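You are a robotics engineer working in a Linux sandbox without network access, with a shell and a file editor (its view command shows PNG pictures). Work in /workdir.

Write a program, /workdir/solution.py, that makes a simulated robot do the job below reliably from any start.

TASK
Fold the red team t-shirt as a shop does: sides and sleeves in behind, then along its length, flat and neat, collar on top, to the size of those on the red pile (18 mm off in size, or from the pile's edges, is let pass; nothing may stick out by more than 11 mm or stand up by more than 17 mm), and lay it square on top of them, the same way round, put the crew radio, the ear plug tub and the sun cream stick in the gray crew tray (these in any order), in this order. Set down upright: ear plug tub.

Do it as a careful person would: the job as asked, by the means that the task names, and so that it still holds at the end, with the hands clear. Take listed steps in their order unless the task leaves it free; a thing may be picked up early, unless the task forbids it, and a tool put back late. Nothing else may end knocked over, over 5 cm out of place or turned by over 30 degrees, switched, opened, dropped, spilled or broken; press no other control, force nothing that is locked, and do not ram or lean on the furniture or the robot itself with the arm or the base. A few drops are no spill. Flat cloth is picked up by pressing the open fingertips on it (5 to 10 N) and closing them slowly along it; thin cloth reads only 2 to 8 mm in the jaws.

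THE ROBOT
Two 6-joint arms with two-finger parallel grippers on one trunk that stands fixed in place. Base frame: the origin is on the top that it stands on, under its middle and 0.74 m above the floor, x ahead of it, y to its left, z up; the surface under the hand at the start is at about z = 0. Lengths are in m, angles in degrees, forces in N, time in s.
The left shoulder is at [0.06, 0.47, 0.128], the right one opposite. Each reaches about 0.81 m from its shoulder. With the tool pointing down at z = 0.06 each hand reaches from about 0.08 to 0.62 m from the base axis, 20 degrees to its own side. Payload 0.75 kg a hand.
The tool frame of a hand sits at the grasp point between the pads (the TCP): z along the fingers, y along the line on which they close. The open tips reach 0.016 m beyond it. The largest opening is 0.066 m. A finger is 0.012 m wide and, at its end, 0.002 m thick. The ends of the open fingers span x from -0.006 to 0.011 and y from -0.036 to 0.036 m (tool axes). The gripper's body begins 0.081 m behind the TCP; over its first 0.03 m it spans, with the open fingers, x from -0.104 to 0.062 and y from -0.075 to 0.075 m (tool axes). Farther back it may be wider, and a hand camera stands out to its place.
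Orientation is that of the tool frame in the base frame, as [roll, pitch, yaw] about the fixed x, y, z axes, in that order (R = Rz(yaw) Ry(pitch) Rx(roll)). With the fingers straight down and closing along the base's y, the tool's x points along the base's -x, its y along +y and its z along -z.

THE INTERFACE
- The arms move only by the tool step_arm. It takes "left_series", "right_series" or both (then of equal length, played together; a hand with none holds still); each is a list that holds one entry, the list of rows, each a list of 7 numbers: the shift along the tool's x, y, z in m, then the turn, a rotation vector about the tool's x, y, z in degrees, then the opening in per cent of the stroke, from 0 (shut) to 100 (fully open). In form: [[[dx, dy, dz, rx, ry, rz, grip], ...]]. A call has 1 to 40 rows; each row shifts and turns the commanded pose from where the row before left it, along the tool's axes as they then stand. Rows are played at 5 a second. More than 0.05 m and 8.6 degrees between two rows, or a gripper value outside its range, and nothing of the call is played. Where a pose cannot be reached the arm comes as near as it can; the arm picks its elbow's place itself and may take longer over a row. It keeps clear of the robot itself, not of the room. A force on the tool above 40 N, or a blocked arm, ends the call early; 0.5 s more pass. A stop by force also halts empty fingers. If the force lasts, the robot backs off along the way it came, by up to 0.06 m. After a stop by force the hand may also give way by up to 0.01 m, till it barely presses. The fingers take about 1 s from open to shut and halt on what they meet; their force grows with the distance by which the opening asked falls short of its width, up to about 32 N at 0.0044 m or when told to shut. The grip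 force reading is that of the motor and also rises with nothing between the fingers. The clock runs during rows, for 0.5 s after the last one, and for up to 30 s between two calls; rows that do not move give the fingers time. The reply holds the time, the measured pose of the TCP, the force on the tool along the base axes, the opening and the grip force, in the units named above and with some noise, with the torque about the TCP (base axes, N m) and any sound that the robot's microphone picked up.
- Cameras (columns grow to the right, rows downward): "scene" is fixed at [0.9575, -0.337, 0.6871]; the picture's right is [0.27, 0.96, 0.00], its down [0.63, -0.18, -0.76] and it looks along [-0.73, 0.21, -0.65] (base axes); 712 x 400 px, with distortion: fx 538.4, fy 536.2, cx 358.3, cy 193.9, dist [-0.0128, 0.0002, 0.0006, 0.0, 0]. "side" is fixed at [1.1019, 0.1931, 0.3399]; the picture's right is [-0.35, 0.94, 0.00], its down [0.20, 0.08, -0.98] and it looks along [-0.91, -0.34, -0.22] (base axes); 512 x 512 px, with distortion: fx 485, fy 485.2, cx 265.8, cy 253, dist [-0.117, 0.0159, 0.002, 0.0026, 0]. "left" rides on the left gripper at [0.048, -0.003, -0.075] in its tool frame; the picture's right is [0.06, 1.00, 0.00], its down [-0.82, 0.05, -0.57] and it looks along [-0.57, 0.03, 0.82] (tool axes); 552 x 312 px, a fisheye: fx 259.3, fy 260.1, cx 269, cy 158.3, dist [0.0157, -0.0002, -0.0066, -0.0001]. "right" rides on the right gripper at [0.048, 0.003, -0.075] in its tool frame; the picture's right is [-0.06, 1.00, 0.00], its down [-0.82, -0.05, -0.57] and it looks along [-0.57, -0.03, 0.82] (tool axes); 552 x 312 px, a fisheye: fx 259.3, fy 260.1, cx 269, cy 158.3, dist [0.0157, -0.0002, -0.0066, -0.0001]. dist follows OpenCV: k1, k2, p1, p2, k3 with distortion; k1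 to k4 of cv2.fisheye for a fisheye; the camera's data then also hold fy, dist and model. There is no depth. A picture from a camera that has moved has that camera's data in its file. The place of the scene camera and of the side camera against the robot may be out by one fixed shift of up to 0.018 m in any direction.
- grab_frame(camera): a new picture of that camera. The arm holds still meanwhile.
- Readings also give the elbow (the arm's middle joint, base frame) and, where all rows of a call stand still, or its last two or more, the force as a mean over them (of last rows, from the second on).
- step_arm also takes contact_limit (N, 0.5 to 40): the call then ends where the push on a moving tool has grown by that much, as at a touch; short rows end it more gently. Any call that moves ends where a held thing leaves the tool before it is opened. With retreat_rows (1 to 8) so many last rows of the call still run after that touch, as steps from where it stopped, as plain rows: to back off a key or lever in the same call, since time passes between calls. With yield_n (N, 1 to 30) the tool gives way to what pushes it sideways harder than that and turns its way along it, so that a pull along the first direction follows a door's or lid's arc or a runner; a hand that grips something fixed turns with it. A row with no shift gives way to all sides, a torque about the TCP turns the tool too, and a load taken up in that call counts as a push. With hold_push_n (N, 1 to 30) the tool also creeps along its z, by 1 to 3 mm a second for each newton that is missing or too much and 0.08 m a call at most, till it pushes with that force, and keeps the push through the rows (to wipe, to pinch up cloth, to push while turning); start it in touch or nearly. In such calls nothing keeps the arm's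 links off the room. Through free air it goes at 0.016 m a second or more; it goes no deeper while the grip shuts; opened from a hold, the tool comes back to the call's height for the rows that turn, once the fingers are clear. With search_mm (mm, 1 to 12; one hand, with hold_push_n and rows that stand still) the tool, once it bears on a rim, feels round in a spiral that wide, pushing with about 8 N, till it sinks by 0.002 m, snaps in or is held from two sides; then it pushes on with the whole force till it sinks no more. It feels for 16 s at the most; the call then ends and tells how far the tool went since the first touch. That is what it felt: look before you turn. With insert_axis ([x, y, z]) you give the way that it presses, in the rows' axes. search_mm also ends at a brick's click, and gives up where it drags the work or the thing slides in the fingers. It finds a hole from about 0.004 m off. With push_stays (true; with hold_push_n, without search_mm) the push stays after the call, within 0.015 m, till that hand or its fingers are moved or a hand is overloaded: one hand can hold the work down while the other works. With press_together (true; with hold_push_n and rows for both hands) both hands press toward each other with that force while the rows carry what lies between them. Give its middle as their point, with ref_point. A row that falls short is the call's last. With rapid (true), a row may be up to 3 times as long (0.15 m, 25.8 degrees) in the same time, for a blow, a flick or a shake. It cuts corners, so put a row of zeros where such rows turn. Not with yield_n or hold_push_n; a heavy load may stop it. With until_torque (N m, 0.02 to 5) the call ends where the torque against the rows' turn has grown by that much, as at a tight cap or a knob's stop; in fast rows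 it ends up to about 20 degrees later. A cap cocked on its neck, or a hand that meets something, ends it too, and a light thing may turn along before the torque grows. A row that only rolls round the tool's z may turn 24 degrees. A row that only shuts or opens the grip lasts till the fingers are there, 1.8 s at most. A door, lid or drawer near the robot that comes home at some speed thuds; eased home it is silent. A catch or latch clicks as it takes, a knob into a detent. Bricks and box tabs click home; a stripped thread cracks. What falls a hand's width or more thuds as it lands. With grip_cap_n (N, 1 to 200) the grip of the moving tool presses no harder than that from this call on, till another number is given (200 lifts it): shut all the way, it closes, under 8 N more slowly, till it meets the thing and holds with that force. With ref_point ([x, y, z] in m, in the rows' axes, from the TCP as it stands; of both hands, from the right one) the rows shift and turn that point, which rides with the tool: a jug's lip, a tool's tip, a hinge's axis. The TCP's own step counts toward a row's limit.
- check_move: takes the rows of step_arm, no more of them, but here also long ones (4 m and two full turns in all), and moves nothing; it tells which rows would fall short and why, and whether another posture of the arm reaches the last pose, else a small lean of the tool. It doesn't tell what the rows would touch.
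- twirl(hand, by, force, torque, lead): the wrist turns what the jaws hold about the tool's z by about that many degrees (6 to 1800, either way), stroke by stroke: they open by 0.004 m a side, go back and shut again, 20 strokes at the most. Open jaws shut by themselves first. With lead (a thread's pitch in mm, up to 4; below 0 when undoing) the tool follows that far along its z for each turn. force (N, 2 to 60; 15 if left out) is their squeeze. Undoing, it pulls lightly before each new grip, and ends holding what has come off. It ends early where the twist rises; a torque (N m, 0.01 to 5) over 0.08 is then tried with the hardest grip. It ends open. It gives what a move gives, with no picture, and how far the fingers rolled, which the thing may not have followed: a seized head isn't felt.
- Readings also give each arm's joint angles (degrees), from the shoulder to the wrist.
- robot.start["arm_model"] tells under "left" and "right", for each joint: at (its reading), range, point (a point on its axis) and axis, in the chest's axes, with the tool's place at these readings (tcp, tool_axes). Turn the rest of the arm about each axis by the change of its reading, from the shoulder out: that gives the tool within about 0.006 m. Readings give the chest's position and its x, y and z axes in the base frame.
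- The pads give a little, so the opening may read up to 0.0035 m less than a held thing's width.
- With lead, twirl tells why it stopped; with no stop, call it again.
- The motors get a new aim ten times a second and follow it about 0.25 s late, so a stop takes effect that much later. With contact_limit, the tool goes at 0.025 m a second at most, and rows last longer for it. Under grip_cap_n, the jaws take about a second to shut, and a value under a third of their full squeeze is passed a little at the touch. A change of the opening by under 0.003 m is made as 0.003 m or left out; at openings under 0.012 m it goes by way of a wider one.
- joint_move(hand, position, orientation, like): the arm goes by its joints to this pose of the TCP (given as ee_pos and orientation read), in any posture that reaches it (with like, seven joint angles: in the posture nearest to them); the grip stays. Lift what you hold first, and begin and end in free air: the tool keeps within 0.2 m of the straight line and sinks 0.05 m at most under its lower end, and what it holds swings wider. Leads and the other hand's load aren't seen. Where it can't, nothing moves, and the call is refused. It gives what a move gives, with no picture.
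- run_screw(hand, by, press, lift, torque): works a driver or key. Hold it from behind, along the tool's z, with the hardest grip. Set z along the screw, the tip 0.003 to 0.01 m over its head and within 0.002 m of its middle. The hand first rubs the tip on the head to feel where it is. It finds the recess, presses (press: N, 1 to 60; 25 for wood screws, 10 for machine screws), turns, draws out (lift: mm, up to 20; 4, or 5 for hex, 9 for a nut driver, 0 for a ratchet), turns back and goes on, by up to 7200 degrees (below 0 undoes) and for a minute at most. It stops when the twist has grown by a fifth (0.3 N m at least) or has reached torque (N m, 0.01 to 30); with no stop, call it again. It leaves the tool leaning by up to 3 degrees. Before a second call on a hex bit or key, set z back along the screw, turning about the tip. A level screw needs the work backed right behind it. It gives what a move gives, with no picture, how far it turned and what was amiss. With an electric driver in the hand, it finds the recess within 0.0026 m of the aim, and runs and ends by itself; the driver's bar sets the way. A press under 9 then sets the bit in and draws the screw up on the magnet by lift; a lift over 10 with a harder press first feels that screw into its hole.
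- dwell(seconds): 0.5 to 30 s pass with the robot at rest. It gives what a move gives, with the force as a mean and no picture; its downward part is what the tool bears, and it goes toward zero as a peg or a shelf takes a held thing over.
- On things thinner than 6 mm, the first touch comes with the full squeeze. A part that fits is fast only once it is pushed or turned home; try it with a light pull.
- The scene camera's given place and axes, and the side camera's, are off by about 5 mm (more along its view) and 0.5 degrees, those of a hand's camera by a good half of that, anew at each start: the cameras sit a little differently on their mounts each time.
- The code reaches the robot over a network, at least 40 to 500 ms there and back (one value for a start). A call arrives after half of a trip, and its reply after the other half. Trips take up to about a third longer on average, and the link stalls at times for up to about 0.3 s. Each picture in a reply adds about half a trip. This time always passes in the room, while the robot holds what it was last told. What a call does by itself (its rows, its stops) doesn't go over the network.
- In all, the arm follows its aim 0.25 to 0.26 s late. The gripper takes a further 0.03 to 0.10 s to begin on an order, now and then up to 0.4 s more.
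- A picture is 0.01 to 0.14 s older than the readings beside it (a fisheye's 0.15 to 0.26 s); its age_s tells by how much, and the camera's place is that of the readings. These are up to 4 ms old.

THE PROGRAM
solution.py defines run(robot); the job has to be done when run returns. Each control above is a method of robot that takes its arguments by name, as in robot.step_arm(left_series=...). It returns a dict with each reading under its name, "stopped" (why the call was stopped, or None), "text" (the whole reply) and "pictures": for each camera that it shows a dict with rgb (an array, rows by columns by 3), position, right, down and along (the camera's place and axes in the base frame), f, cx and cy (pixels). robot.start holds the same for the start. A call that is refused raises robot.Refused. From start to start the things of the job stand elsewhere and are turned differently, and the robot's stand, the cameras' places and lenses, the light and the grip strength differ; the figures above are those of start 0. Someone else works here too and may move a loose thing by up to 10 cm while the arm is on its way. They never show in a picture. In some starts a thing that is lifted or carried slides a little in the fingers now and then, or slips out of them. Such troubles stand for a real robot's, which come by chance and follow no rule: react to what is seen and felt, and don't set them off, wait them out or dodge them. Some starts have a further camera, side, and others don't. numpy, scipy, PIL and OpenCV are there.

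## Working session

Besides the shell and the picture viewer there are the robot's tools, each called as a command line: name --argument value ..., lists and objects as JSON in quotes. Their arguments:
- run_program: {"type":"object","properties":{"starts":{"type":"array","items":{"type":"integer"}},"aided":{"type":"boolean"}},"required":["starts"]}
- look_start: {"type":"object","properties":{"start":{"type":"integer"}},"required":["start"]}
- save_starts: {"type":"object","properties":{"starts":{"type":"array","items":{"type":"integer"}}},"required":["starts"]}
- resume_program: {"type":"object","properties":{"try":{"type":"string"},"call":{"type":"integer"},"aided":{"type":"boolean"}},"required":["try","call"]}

Start 0 reads:
time_s: 0.0
left_ee_pos: [0.2878, 0.0134, 0.2045]
left_orientation: [179.1, -0.5, 179.8]
left_ft_force: [-0.9, 0.5, -1.0]
left_wrist_torque: [0.0, 0.02, -0.02]
left_width: 0.066
left_grip_force: 0.0
left_joint angles: [63.5, 35.1, 0.0, 42.4, 0.1, 103.6, 63.2]
left_elbow: [0.1589, 0.2721, 0.3388]
right_ee_pos: [0.3469, -0.395, 0.3074]
right_orientation: [-179.7, -0.7, 179.7]
right_ft_force: [0.4, 0.4, -0.6]
right_wrist_torque: [0.02, -0.01, -0.01]
right_width: 0.066
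right_grip_force: 0.0
right_joint angles: [14.7, -9.6, 0.0, 85.4, -0.1, 105.0, 15.0]
right_elbow: [0.068, -0.468, 0.4339]
chest position: [0.0002, -0.0001, 0.128]
chest axes: [[1.0, 0.0, 0.0], [0.0, 1.0, 0.0], [0.0, 0.0, 1.0]]
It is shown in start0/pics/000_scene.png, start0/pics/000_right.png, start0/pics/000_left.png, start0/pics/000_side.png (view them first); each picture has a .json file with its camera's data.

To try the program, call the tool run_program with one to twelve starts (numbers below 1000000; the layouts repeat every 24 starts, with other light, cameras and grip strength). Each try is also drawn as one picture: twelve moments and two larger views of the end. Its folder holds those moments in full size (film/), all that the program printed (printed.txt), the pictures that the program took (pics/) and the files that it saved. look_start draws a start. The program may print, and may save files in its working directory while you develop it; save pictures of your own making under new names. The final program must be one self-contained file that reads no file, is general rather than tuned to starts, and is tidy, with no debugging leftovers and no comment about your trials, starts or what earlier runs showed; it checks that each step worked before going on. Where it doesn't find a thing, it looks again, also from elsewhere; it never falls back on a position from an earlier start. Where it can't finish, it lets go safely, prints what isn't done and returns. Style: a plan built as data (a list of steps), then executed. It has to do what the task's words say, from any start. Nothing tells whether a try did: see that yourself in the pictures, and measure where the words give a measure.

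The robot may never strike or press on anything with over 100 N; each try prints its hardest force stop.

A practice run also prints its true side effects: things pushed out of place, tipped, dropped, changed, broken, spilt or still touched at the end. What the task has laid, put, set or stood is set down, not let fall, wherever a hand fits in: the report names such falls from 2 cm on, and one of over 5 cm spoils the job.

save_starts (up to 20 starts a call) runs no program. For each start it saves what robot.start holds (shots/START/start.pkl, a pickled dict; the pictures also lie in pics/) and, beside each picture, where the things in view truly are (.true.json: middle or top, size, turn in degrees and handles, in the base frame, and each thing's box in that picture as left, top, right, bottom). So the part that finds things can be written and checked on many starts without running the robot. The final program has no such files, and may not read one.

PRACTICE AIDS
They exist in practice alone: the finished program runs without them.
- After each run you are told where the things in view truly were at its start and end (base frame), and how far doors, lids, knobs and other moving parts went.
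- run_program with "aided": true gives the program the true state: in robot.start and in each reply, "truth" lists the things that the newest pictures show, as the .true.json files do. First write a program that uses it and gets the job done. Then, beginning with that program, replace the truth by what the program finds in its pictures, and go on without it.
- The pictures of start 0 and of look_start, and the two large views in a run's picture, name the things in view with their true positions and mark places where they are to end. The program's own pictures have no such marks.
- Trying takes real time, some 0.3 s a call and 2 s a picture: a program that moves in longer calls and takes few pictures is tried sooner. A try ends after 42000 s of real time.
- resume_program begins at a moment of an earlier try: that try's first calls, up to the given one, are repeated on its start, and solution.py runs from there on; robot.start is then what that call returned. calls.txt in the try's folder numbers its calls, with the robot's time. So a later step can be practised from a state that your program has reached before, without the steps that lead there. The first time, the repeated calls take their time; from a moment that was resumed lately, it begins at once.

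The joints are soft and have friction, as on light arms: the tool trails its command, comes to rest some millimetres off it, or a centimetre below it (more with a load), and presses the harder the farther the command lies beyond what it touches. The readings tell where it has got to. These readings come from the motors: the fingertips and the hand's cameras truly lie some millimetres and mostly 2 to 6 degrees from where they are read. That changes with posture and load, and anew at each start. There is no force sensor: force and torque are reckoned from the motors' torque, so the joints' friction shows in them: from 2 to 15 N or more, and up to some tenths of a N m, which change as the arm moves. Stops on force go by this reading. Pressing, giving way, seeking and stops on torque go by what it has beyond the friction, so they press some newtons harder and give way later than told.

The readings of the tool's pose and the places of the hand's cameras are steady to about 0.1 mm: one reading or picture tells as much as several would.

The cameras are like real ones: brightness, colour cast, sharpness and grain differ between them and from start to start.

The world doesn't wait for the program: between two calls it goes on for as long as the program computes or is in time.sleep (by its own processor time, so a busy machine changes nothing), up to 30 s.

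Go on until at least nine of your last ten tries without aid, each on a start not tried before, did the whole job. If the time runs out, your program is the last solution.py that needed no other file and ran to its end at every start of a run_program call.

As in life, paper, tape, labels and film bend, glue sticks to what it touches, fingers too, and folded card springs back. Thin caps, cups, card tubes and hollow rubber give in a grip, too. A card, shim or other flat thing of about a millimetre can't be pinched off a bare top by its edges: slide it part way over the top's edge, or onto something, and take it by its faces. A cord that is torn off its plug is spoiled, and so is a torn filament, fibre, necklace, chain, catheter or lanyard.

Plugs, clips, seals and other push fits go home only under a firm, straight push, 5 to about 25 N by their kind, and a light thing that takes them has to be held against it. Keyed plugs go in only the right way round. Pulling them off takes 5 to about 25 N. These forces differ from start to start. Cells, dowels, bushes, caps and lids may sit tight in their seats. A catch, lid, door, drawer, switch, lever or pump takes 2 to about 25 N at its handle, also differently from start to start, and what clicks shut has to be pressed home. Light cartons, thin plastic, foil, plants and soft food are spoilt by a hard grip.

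```bash
cd /workdir; ls -laR . | head -50; nproc; free -g; python3 -c "import cv2, scipy, numpy; print(cv2.__version__, scipy.__version__, numpy.__version__)"; python3 --version; pip list 2>/dev/null
```

```text
.:
total 16
drwxr-xr-x  4 agent agent 4096 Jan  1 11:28 .
drwxr-xr-x 22 root  root  4096 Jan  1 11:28 ..
drwxr-xr-x  2 agent agent 4096 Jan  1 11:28 pics
drwxr-xr-x  3 agent agent 4096 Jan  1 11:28 start0

./pics:
total 8
drwxr-xr-x 2 agent agent 4096 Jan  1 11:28 .
drwxr-xr-x 4 agent agent 4096 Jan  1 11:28 ..

./start0:
total 12
drwxr-xr-x 3 agent agent 4096 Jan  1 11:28 .
drwxr-xr-x 4 agent agent 4096 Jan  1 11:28 ..
drwxr-xr-x 2 agent agent 4096 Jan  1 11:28 pics

./start0/pics:
total 1248
drwxr-xr-x 2 agent agent   4096 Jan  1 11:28 .
drwxr-xr-x 3 agent agent   4096 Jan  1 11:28 ..
-rw-r--r-- 1 agent agent    276 Jan  1  1970 000_left.json
-rw-r--r-- 1 agent agent 215220 Jan  1  1970 000_left.png
-rw-r--r-- 1 agent agent    278 Jan  1  1970 000_right.json
-rw-r--r-- 1 agent agent 210240 Jan  1  1970 000_right.png
-rw-r--r-- 1 agent agent    272 Jan  1  1970 000_scene.json
-rw-r--r-- 1 agent agent 417262 Jan  1  1970 000_scene.png
-rw-r--r-- 1 agent agent    274 Jan  1  1970 000_side.json
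-rw-r--r-- 1 agent agent 403571 Jan  1  1970 000_side.png
2
               total        used        free      shared  buff/cache   available
Mem:               3           0           3           0           0           3
Swap:              0           0           0
4.12.0 1.16.1 2.3.5
Python 3.13.15
```

View /workdir/start0/pics/000_scene.png

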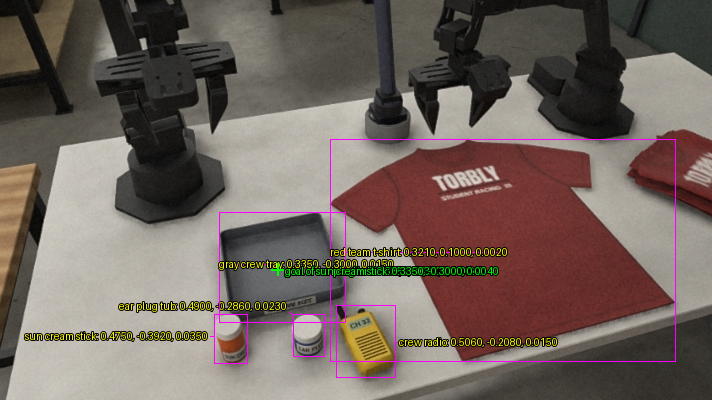

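View /workdir/start0/pics/000_side.png

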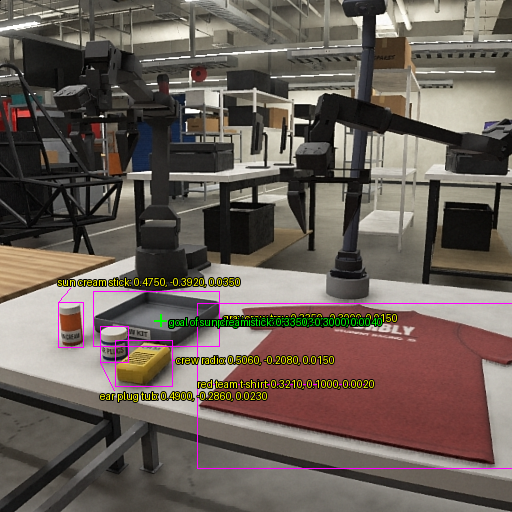

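View /workdir/start0/pics/000_left.png

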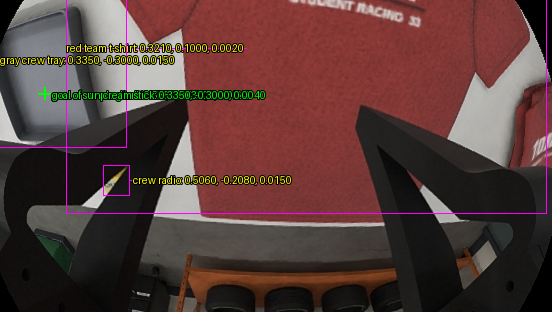

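View /workdir/start0/pics/000_right.png

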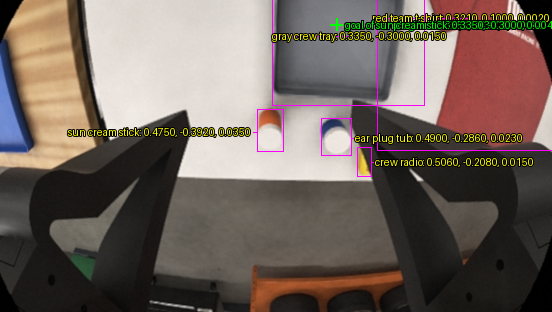

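save_starts --starts '[0,1,2,3,4,5,6,7,8,9,10,11]'

```text
shots/0: start.pkl, pics/000_scene.true.json, pics/000_right.true.json, pics/000_left.true.json, pics/000_side.true.json
shots/1: start.pkl, pics/000_scene.true.json, pics/000_right.true.json, pics/000_left.true.json, pics/000_side.true.json
shots/2: start.pkl, pics/000_scene.true.json, pics/000_right.true.json, pics/000_left.true.json, pics/000_side.true.json
shots/3: start.pkl, pics/000_scene.true.json, pics/000_right.true.json, pics/000_left.true.json, pics/000_side.true.json
shots/4: start.pkl, pics/000_scene.true.json, pics/000_right.true.json, pics/000_left.true.json, pics/000_side.true.json
shots/5: start.pkl, pics/000_scene.true.json, pics/000_right.true.json, pics/000_left.true.json, pics/000_side.true.json
shots/6: start.pkl, pics/000_scene.true.json, pics/000_right.true.json, pics/000_left.true.json, pics/000_side.true.json
shots/7: start.pkl, pics/000_scene.true.json, pics/000_right.true.json, pics/000_left.true.json, pics/000_side.true.json
shots/8: start.pkl, pics/000_scene.true.json, pics/000_right.true.json, pics/000_left.true.json, pics/000_side.true.json
shots/9: start.pkl, pics/000_scene.true.json, pics/000_right.true.json, pics/000_left.true.json, pics/000_side.true.json
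shots/10: start.pkl, pics/000_scene.true.json, pics/000_right.true.json, pics/000_left.true.json, pics/000_side.true.json
shots/11: start.pkl, pics/000_scene.true.json, pics/000_right.true.json, pics/000_left.true.json, pics/000_side.true.json
```

```bash
cd /workdir; cat start0/pics/*.json; ls -R shots | head -40
```

```text
{"position": [0.2421, 0.0088, 0.2805], "right": [-0.0565, 0.9983, 0.0163], "down": [0.8235, 0.0373, 0.5661], "along": [0.5645, 0.0455, -0.8241], "f": 259.3, "cx": 269.0, "cy": 158.3, "fy": 260.1, "dist": [0.0157, -0.0002, -0.0066, -0.0001], "model": "fisheye", "age_s": 0.187}{"position": [0.2992, -0.3906, 0.3829], "right": [0.0641, 0.998, -0.0071], "down": [0.8255, -0.0489, 0.5624], "along": [0.5608, -0.0418, -0.8269], "f": 259.3, "cx": 269.0, "cy": 158.3, "fy": 260.1, "dist": [0.0157, -0.0002, -0.0066, -0.0001], "model": "fisheye", "age_s": 0.238}{"position": [0.9575, -0.337, 0.6871], "right": [0.2714, 0.9625, 0.0], "down": [0.6281, -0.1771, -0.7577], "along": [-0.7292, 0.2056, -0.6526], "f": 538.4, "cx": 358.3, "cy": 193.9, "fy": 536.2, "dist": [-0.0128, 0.0002, 0.0006, 0.0, 0], "model": "radial", "age_s": 0.125}{"position": [1.1019, 0.1931, 0.3399], "right": [-0.3499, 0.9368, 0.0], "down": [0.2049, 0.0765, -0.9758], "along": [-0.9141, -0.3414, -0.2187], "f": 485.0, "cx": 265.8, "cy": 253.0, "fy": 485.2, "dist": [-0.117, 0.0159, 0.002, 0.0026, 0], "model": "radial", "age_s": 0.074}shots:
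0
1
10
11
2
3
4
5
6
7
8
9

shots/0:
pics
start.pkl

shots/0/pics:
000_left.json
000_left.png
000_left.true.json
000_right.json
000_right.png
000_right.true.json
000_scene.json
000_scene.png
000_scene.true.json
000_side.json
000_side.png
000_side.true.json

shots/1:
pics
start.pkl

shots/1/pics:
000_left.json
000_left.png
000_left.true.json
```

save_starts --starts '[12,13,14,15,16,17,18,19,20,21,22,23]'

```text
shots/12: start.pkl, pics/000_scene.true.json, pics/000_right.true.json, pics/000_left.true.json, pics/000_side.true.json
shots/13: start.pkl, pics/000_scene.true.json, pics/000_right.true.json, pics/000_left.true.json, pics/000_side.true.json
shots/14: start.pkl, pics/000_scene.true.json, pics/000_right.true.json, pics/000_left.true.json, pics/000_side.true.json
shots/15: start.pkl, pics/000_scene.true.json, pics/000_right.true.json, pics/000_left.true.json, pics/000_side.true.json
shots/16: start.pkl, pics/000_scene.true.json, pics/000_right.true.json, pics/000_left.true.json, pics/000_side.true.json
shots/17: start.pkl, pics/000_scene.true.json, pics/000_right.true.json, pics/000_left.true.json, pics/000_side.true.json
shots/18: start.pkl, pics/000_scene.true.json, pics/000_right.true.json, pics/000_left.true.json, pics/000_side.true.json
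shots/19: start.pkl, pics/000_scene.true.json, pics/000_right.true.json, pics/000_left.true.json, pics/000_side.true.json
shots/20: start.pkl, pics/000_scene.true.json, pics/000_right.true.json, pics/000_left.true.json, pics/000_side.true.json
shots/21: start.pkl, pics/000_scene.true.json, pics/000_right.true.json, pics/000_left.true.json, pics/000_side.true.json
shots/22: start.pkl, pics/000_scene.true.json, pics/000_right.true.json, pics/000_left.true.json, pics/000_side.true.json
shots/23: start.pkl, pics/000_scene.true.json, pics/000_right.true.json, pics/000_left.true.json, pics/000_side.true.json
```

```bash
cd /workdir; cat shots/0/pics/000_scene.true.json; echo; cat shots/0/pics/000_left.true.json; echo; python3 -c "
import pickle
d=pickle.load(open('shots/0/start.pkl','rb'))
for k,v in d.items():
    if k=='pictures':
        for c,p in v.items(): print(c,{a:(b if a!='rgb' else b.shape) for a,b in p.items()})
    else: print(k, repr(v))
"
```

```text
{"time_s": 0.0, "things": [{"name": "red team t-shirt", "centre": [0.321, 0.1, 0.002], "corners": [[0.581, 0.282, 0.003], [0.194, 0.374, 0.003], [0.194, -0.174, 0.003], [0.581, -0.082, 0.002]], "top_z": 0.007, "own_corners": [[0.581, -0.082, 0.002], [0.581, 0.282, 0.003], [0.194, 0.374, 0.003], [0.194, -0.174, 0.003]], "lies_open": 1.0, "neck": [0.097, 0.1, 0.002], "box": [330, 139, 675, 361]}, {"name": "crew radio", "centre": [0.506, -0.208, 0.015], "size": [0.052, 0.12, 0.03], "yaw": 96.0, "tilt": 0, "foot_top_z": [0.0, 0.03], "box": [336, 305, 395, 377]}, {"name": "gray crew tray", "top": [0.335, -0.3, 0.004], "size": [0.174, 0.174], "yaw": 90.0}, {"name": "ear plug tub", "centre": [0.49, -0.286, 0.023], "size": [0.042, 0.042, 0.045], "yaw": 103.0, "tilt": 0, "foot_top_z": [0.0, 0.045], "box": [293, 314, 324, 356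]}, {"name": "sun cream stick", "centre": [0.475, -0.392, 0.035], "size": [0.036, 0.036, 0.07], "yaw": 111.0, "tilt": 0, "foot_top_z": [0.0, 0.07], "box": [214, 314, 247, 363]}, {"name": "gray crew tray", "centre": [0.335, -0.3, 0.015], "size": [0.18, 0.18, 0.03], "yaw": 90.0, "tilt": 0, "foot_top_z": [0.0, 0.03], "box": [219, 212, 345, 322]}]}
{"time_s": 0.0, "things": [{"name": "red team t-shirt", "centre": [0.321, 0.1, 0.002], "corners": [[0.581, 0.282, 0.003], [0.194, 0.374, 0.003], [0.194, -0.174, 0.003], [0.581, -0.082, 0.002]], "top_z": 0.007, "own_corners": [[0.581, -0.082, 0.002], [0.581, 0.282, 0.003], [0.194, 0.374, 0.003], [0.194, -0.174, 0.003]], "lies_open": 1.0, "neck": [0.097, 0.1, 0.002], "box": [66, -119, 546, 213]}, {"name": "crew radio", "centre": [0.506, -0.208, 0.015], "size": [0.052, 0.12, 0.03], "yaw": 96.0, "tilt": 0, "foot_top_z": [0.0, 0.03], "box": [103, 165, 129, 195]}, {"name": "gray crew tray", "top": [0.335, -0.3, 0.004], "size": [0.174, 0.174], "yaw": 90.0}, {"name": "ear plug tub", "centre": [0.49, -0.286, 0.023], "size": [0.042, 0.042, 0.045], "yaw": 103.0, "tilt": 0, "foot_top_z": [0.0, 0.045]}, {"name": "sun cream stick", "centre": [0.475, -0.392, 0.035], "size": [0.036, 0.036, 0.07], "yaw": 111.0, "tilt": 0, "foot_top_z": [0.0, 0.07]}, {"name": "gray crew tray", "centre": [0.335, -0.3, 0.015], "size": [0.18, 0.18, 0.03], "yaw": 90.0, "tilt": 0, "foot_top_z": [0.0, 0.03], "box": [-27, -23, 126, 147]}]}
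stopped None
text 'time_s: 0.0\nleft_ee_pos: [0.2878, 0.0134, 0.2045]\nleft_orientation: [179.1, -0.5, 179.8]\nleft_ft_force: [-0.9, 0.5, -1.0]\nleft_wrist_torque: [0.0, 0.02, -0.02]\nleft_width: 0.066\nleft_grip_force: 0.0\nleft_joint angles: [63.5, 35.1, 0.0, 42.4, 0.1, 103.6, 63.2]\nleft_elbow: [0.1589, 0.2721, 0.3388]\nright_ee_pos: [0.3469, -0.395, 0.3074]\nright_orientation: [-179.7, -0.7, 179.7]\nright_ft_force: [0.4, 0.4, -0.6]\nright_wrist_torque: [0.02, -0.01, -0.01]\nright_width: 0.066\nright_grip_force: 0.0\nright_joint angles: [14.7, -9.6, 0.0, 85.4, -0.1, 105.0, 15.0]\nright_elbow: [0.068, -0.468, 0.4339]\nchest position: [0.0002, -0.0001, 0.128]\nchest axes: [[1.0, 0.0, 0.0], [0.0, 1.0, 0.0], [0.0, 0.0, 1.0]]'
time_s 0.0
left_ee_pos [0.2878, 0.0134, 0.2045]
left_orientation [179.1, -0.5, 179.8]
left_ft_force [-0.9, 0.5, -1.0]
left_wrist_torque [0.0, 0.02, -0.02]
left_width 0.066
left_grip_force 0.0
left_joint angles [63.5, 35.1, 0.0, 42.4, 0.1, 103.6, 63.2]
left_elbow [0.1589, 0.2721, 0.3388]
right_ee_pos [0.3469, -0.395, 0.3074]
right_orientation [-179.7, -0.7, 179.7]
right_ft_force [0.4, 0.4, -0.6]
right_wrist_torque [0.02, -0.01, -0.01]
right_width 0.066
right_grip_force 0.0
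right_joint angles [14.7, -9.6, 0.0, 85.4, -0.1, 105.0, 15.0]
right_elbow [0.068, -0.468, 0.4339]
chest position [0.0002, -0.0001, 0.128]
chest axes [[1.0, 0.0, 0.0], [0.0, 1.0, 0.0], [0.0, 0.0, 1.0]]
scene {'position': array([ 0.9575, -0.337 ,  0.6871]), 'right': array([0.2714, 0.9625, 0.    ]), 'down': array([ 0.6281, -0.1771, -0.7577]), 'along': array([-0.7292,  0.2056, -0.6526]), 'f': 538.4, 'cx': 358.3, 'cy': 193.9, 'fy': 536.2, 'dist': array([-0.0128,  0.0002,  0.0006,  0.    ,  0.    ]), 'model': 'radial', 'age_s': 0.125, 'rgb': (400, 712, 3)}
right {'position': array([ 0.2992, -0.3906,  0.3829]), 'right': array([ 0.0641,  0.998 , -0.0071]), 'down': array([ 0.8255, -0.0489,  0.5624]), 'along': array([ 0.5608, -0.0418, -0.8269]), 'f': 259.3, 'cx': 269.0, 'cy': 158.3, 'fy': 260.1, 'dist': array([ 0.0157, -0.0002, -0.0066, -0.0001]), 'model': 'fisheye', 'age_s': 0.238, 'rgb': (312, 552, 3)}
left {'position': array([0.2421, 0.0088, 0.2805]), 'right': array([-0.0565,  0.9983,  0.0163]), 'down': array([0.8235, 0.0373, 0.5661]), 'along': array([ 0.5645,  0.0455, -0.8241]), 'f': 259.3, 'cx': 269.0, 'cy': 158.3, 'fy': 260.1, 'dist': array([ 0.0157, -0.0002, -0.0066, -0.0001]), 'model': 'fisheye', 'age_s': 0.187, 'rgb': (312, 552, 3)}
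side {'position': array([1.1019, 0.1931, 0.3399]), 'right': array([-0.3499,  0.9368,  0.    ]), 'down': array([ 0.2049,  0.0765, -0.9758]), 'along': array([-0.9141, -0.3414, -0.2187]), 'f': 485.0, 'cx': 265.8, 'cy': 253.0, 'fy': 485.2, 'dist': array([-0.117 ,  0.0159,  0.002 ,  0.0026,  0.    ]), 'model': 'radial', 'age_s': 0.074, 'rgb': (512, 512, 3)}
arm_model {'left': {'at': [63.47, 35.11, 0.0, 42.36, 0.08, 103.6, 63.21], 'range': [[-175.0, 175.0], [-104.0, 70.0], [0.0, 0.0], [2.0, 178.0], [-175.0, 175.0], [-105.0, 126.0], [-175.0, 175.0]], 'point': [[0.06, 0.47, -0.048], [0.06, 0.47, 0.0], [0.06, 0.47, 0.0], [0.1588, 0.272, 0.2112], [0.2461, 0.0974, 0.2546], [0.2897, 0.01, 0.2762], [0.2887, 0.0117, 0.1715]], 'axis': [[0.0, 0.0, -1.0], [0.8947, 0.4467, 0.0], [0.0, 0.0, 0.0], [0.8947, 0.4467, 0.0], [-0.4361, 0.8734, -0.2169], [0.8948, 0.4465, -0.0013], [0.0096, -0.0163, 0.9998]], 'slides': [False, False, False, False, False, False, False], 'tcp': [0.2878, 0.0133, 0.0765], 'tool_axes': [[-1.0, 0.0039, 0.0088], [0.0041, 0.9999, 0.0162], [-0.0088, 0.0163, -0.9998]]}, 'right': {'at': [14.73, -9.62, 0.0, 85.44, -0.11, 105.03, 14.96], 'range': [[-175.0, 175.0], [-104.0, 70.0], [0.0, 0.0], [2.0, 178.0], [-175.0, 175.0], [-105.0, 126.0], [-175.0, 175.0]], 'point': [[0.06, -0.47, -0.048], [0.06, -0.47, 0.0], [0.06, -0.47, 0.0], [0.0683, -0.4678, 0.3058], [0.2558, -0.4185, 0.3547], [0.3496, -0.3939, 0.3792], [0.3482, -0.3944, 0.2745]], 'axis': [[0.0, 0.0, 1.0], [-0.2543, 0.9671, 0.0], [0.0, 0.0, 0.0], [-0.2543, 0.9671, 0.0], [0.9377, 0.2466, 0.2449], [-0.2538, 0.9672, -0.0019], [-0.0139, -0.0056, -0.9999]], 'slides': [False, False, False, False, False, False, False], 'tcp': [0.3469, -0.395, 0.1795], 'tool_axes': [[-0.9999, 0.0053, 0.0131], [0.0053, 1.0, -0.0057], [-0.0131, -0.0056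, -0.9999]]}}
```

```bash
cd /workdir; mkdir -p view; python3 -c "
import pickle, numpy as np, cv2, json
for part in range(2):
    ims=[]
    for s in range(part*12,part*12+12):
        d=pickle.load(open(f'shots/{s}/start.pkl','rb'))
        im=d['pictures']['scene']['rgb'].copy()
        im=cv2.resize(im,(640,360))
        cv2.putText(im,str(s),(5,25),0,0.8,(255,255,0),2)
        ims.append(im)
    m=np.vstack([np.hstack(ims[i*3:i*3+3]) for i in range(4)])
    cv2.imwrite(f'view/scenes{part}.png',m[:,:,::-1])
for s in range(24):
    d=pickle.load(open(f'shots/{s}/start.pkl','rb'))
    print(s, list(d['pictures']), d['pictures']['scene']['position'], d['pictures']['scene']['rgb'].shape, d['left_ee_pos'], d['right_ee_pos'], d['chest position'])
    t=json.load(open(f'shots/{s}/pics/000_scene.true.json'))
    for th in t['things']:
        if 'shirt' in th['name']: print('    ',th['name'],th['centre'],th['own_corners'],th['neck'])
        elif 'centre' in th: print('    ',th['name'],th['centre'],th['size'],th['yaw'],th['tilt'])
"
```

```text
0 ['scene', 'right', 'left', 'side'] [ 0.9575 -0.337   0.6871] (400, 712, 3) [0.2878, 0.0134, 0.2045] [0.3469, -0.395, 0.3074] [0.0002, -0.0001, 0.128]
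     red team t-shirt [0.321, 0.1, 0.002] [[0.581, -0.082, 0.002], [0.581, 0.282, 0.003], [0.194, 0.374, 0.003], [0.194, -0.174, 0.003]] [0.097, 0.1, 0.002]
     crew radio [0.506, -0.208, 0.015] [0.052, 0.12, 0.03] 96.0 0
     ear plug tub [0.49, -0.286, 0.023] [0.042, 0.042, 0.045] 103.0 0
     sun cream stick [0.475, -0.392, 0.035] [0.036, 0.036, 0.07] 111.0 0
     gray crew tray [0.335, -0.3, 0.015] [0.18, 0.18, 0.03] 90.0 0
1 ['scene', 'right', 'left', 'side'] [-0.1946 -0.2801  0.8757] (400, 712, 3) [0.3971, 0.4705, 0.2865] [0.3677, -0.3864, 0.2922] [0.0001, 0.0, 0.128]
     red team t-shirt [0.321, 0.05, 0.002] [[0.581, -0.132, 0.002], [0.581, 0.232, 0.003], [0.194, 0.324, 0.003], [0.194, -0.224, 0.003]] [0.097, 0.05, 0.002]
     crew radio [0.417, -0.208, 0.015] [0.052, 0.12, 0.03] 77.0 0
     ear plug tub [0.501, -0.335, 0.023] [0.042, 0.042, 0.045] 73.0 0
     sun cream stick [0.539, -0.415, 0.035] [0.036, 0.036, 0.07] 76.0 0Traceback (most recent call last):
  File "<string>", line 18, in <module>
    if 'shirt' in th['name']: print('    ',th['name'],th['centre'],th['own_corners'],th['neck'])
                                                                   ~~^^^^^^^^^^^^^^^
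KeyError: 'own_corners'
```

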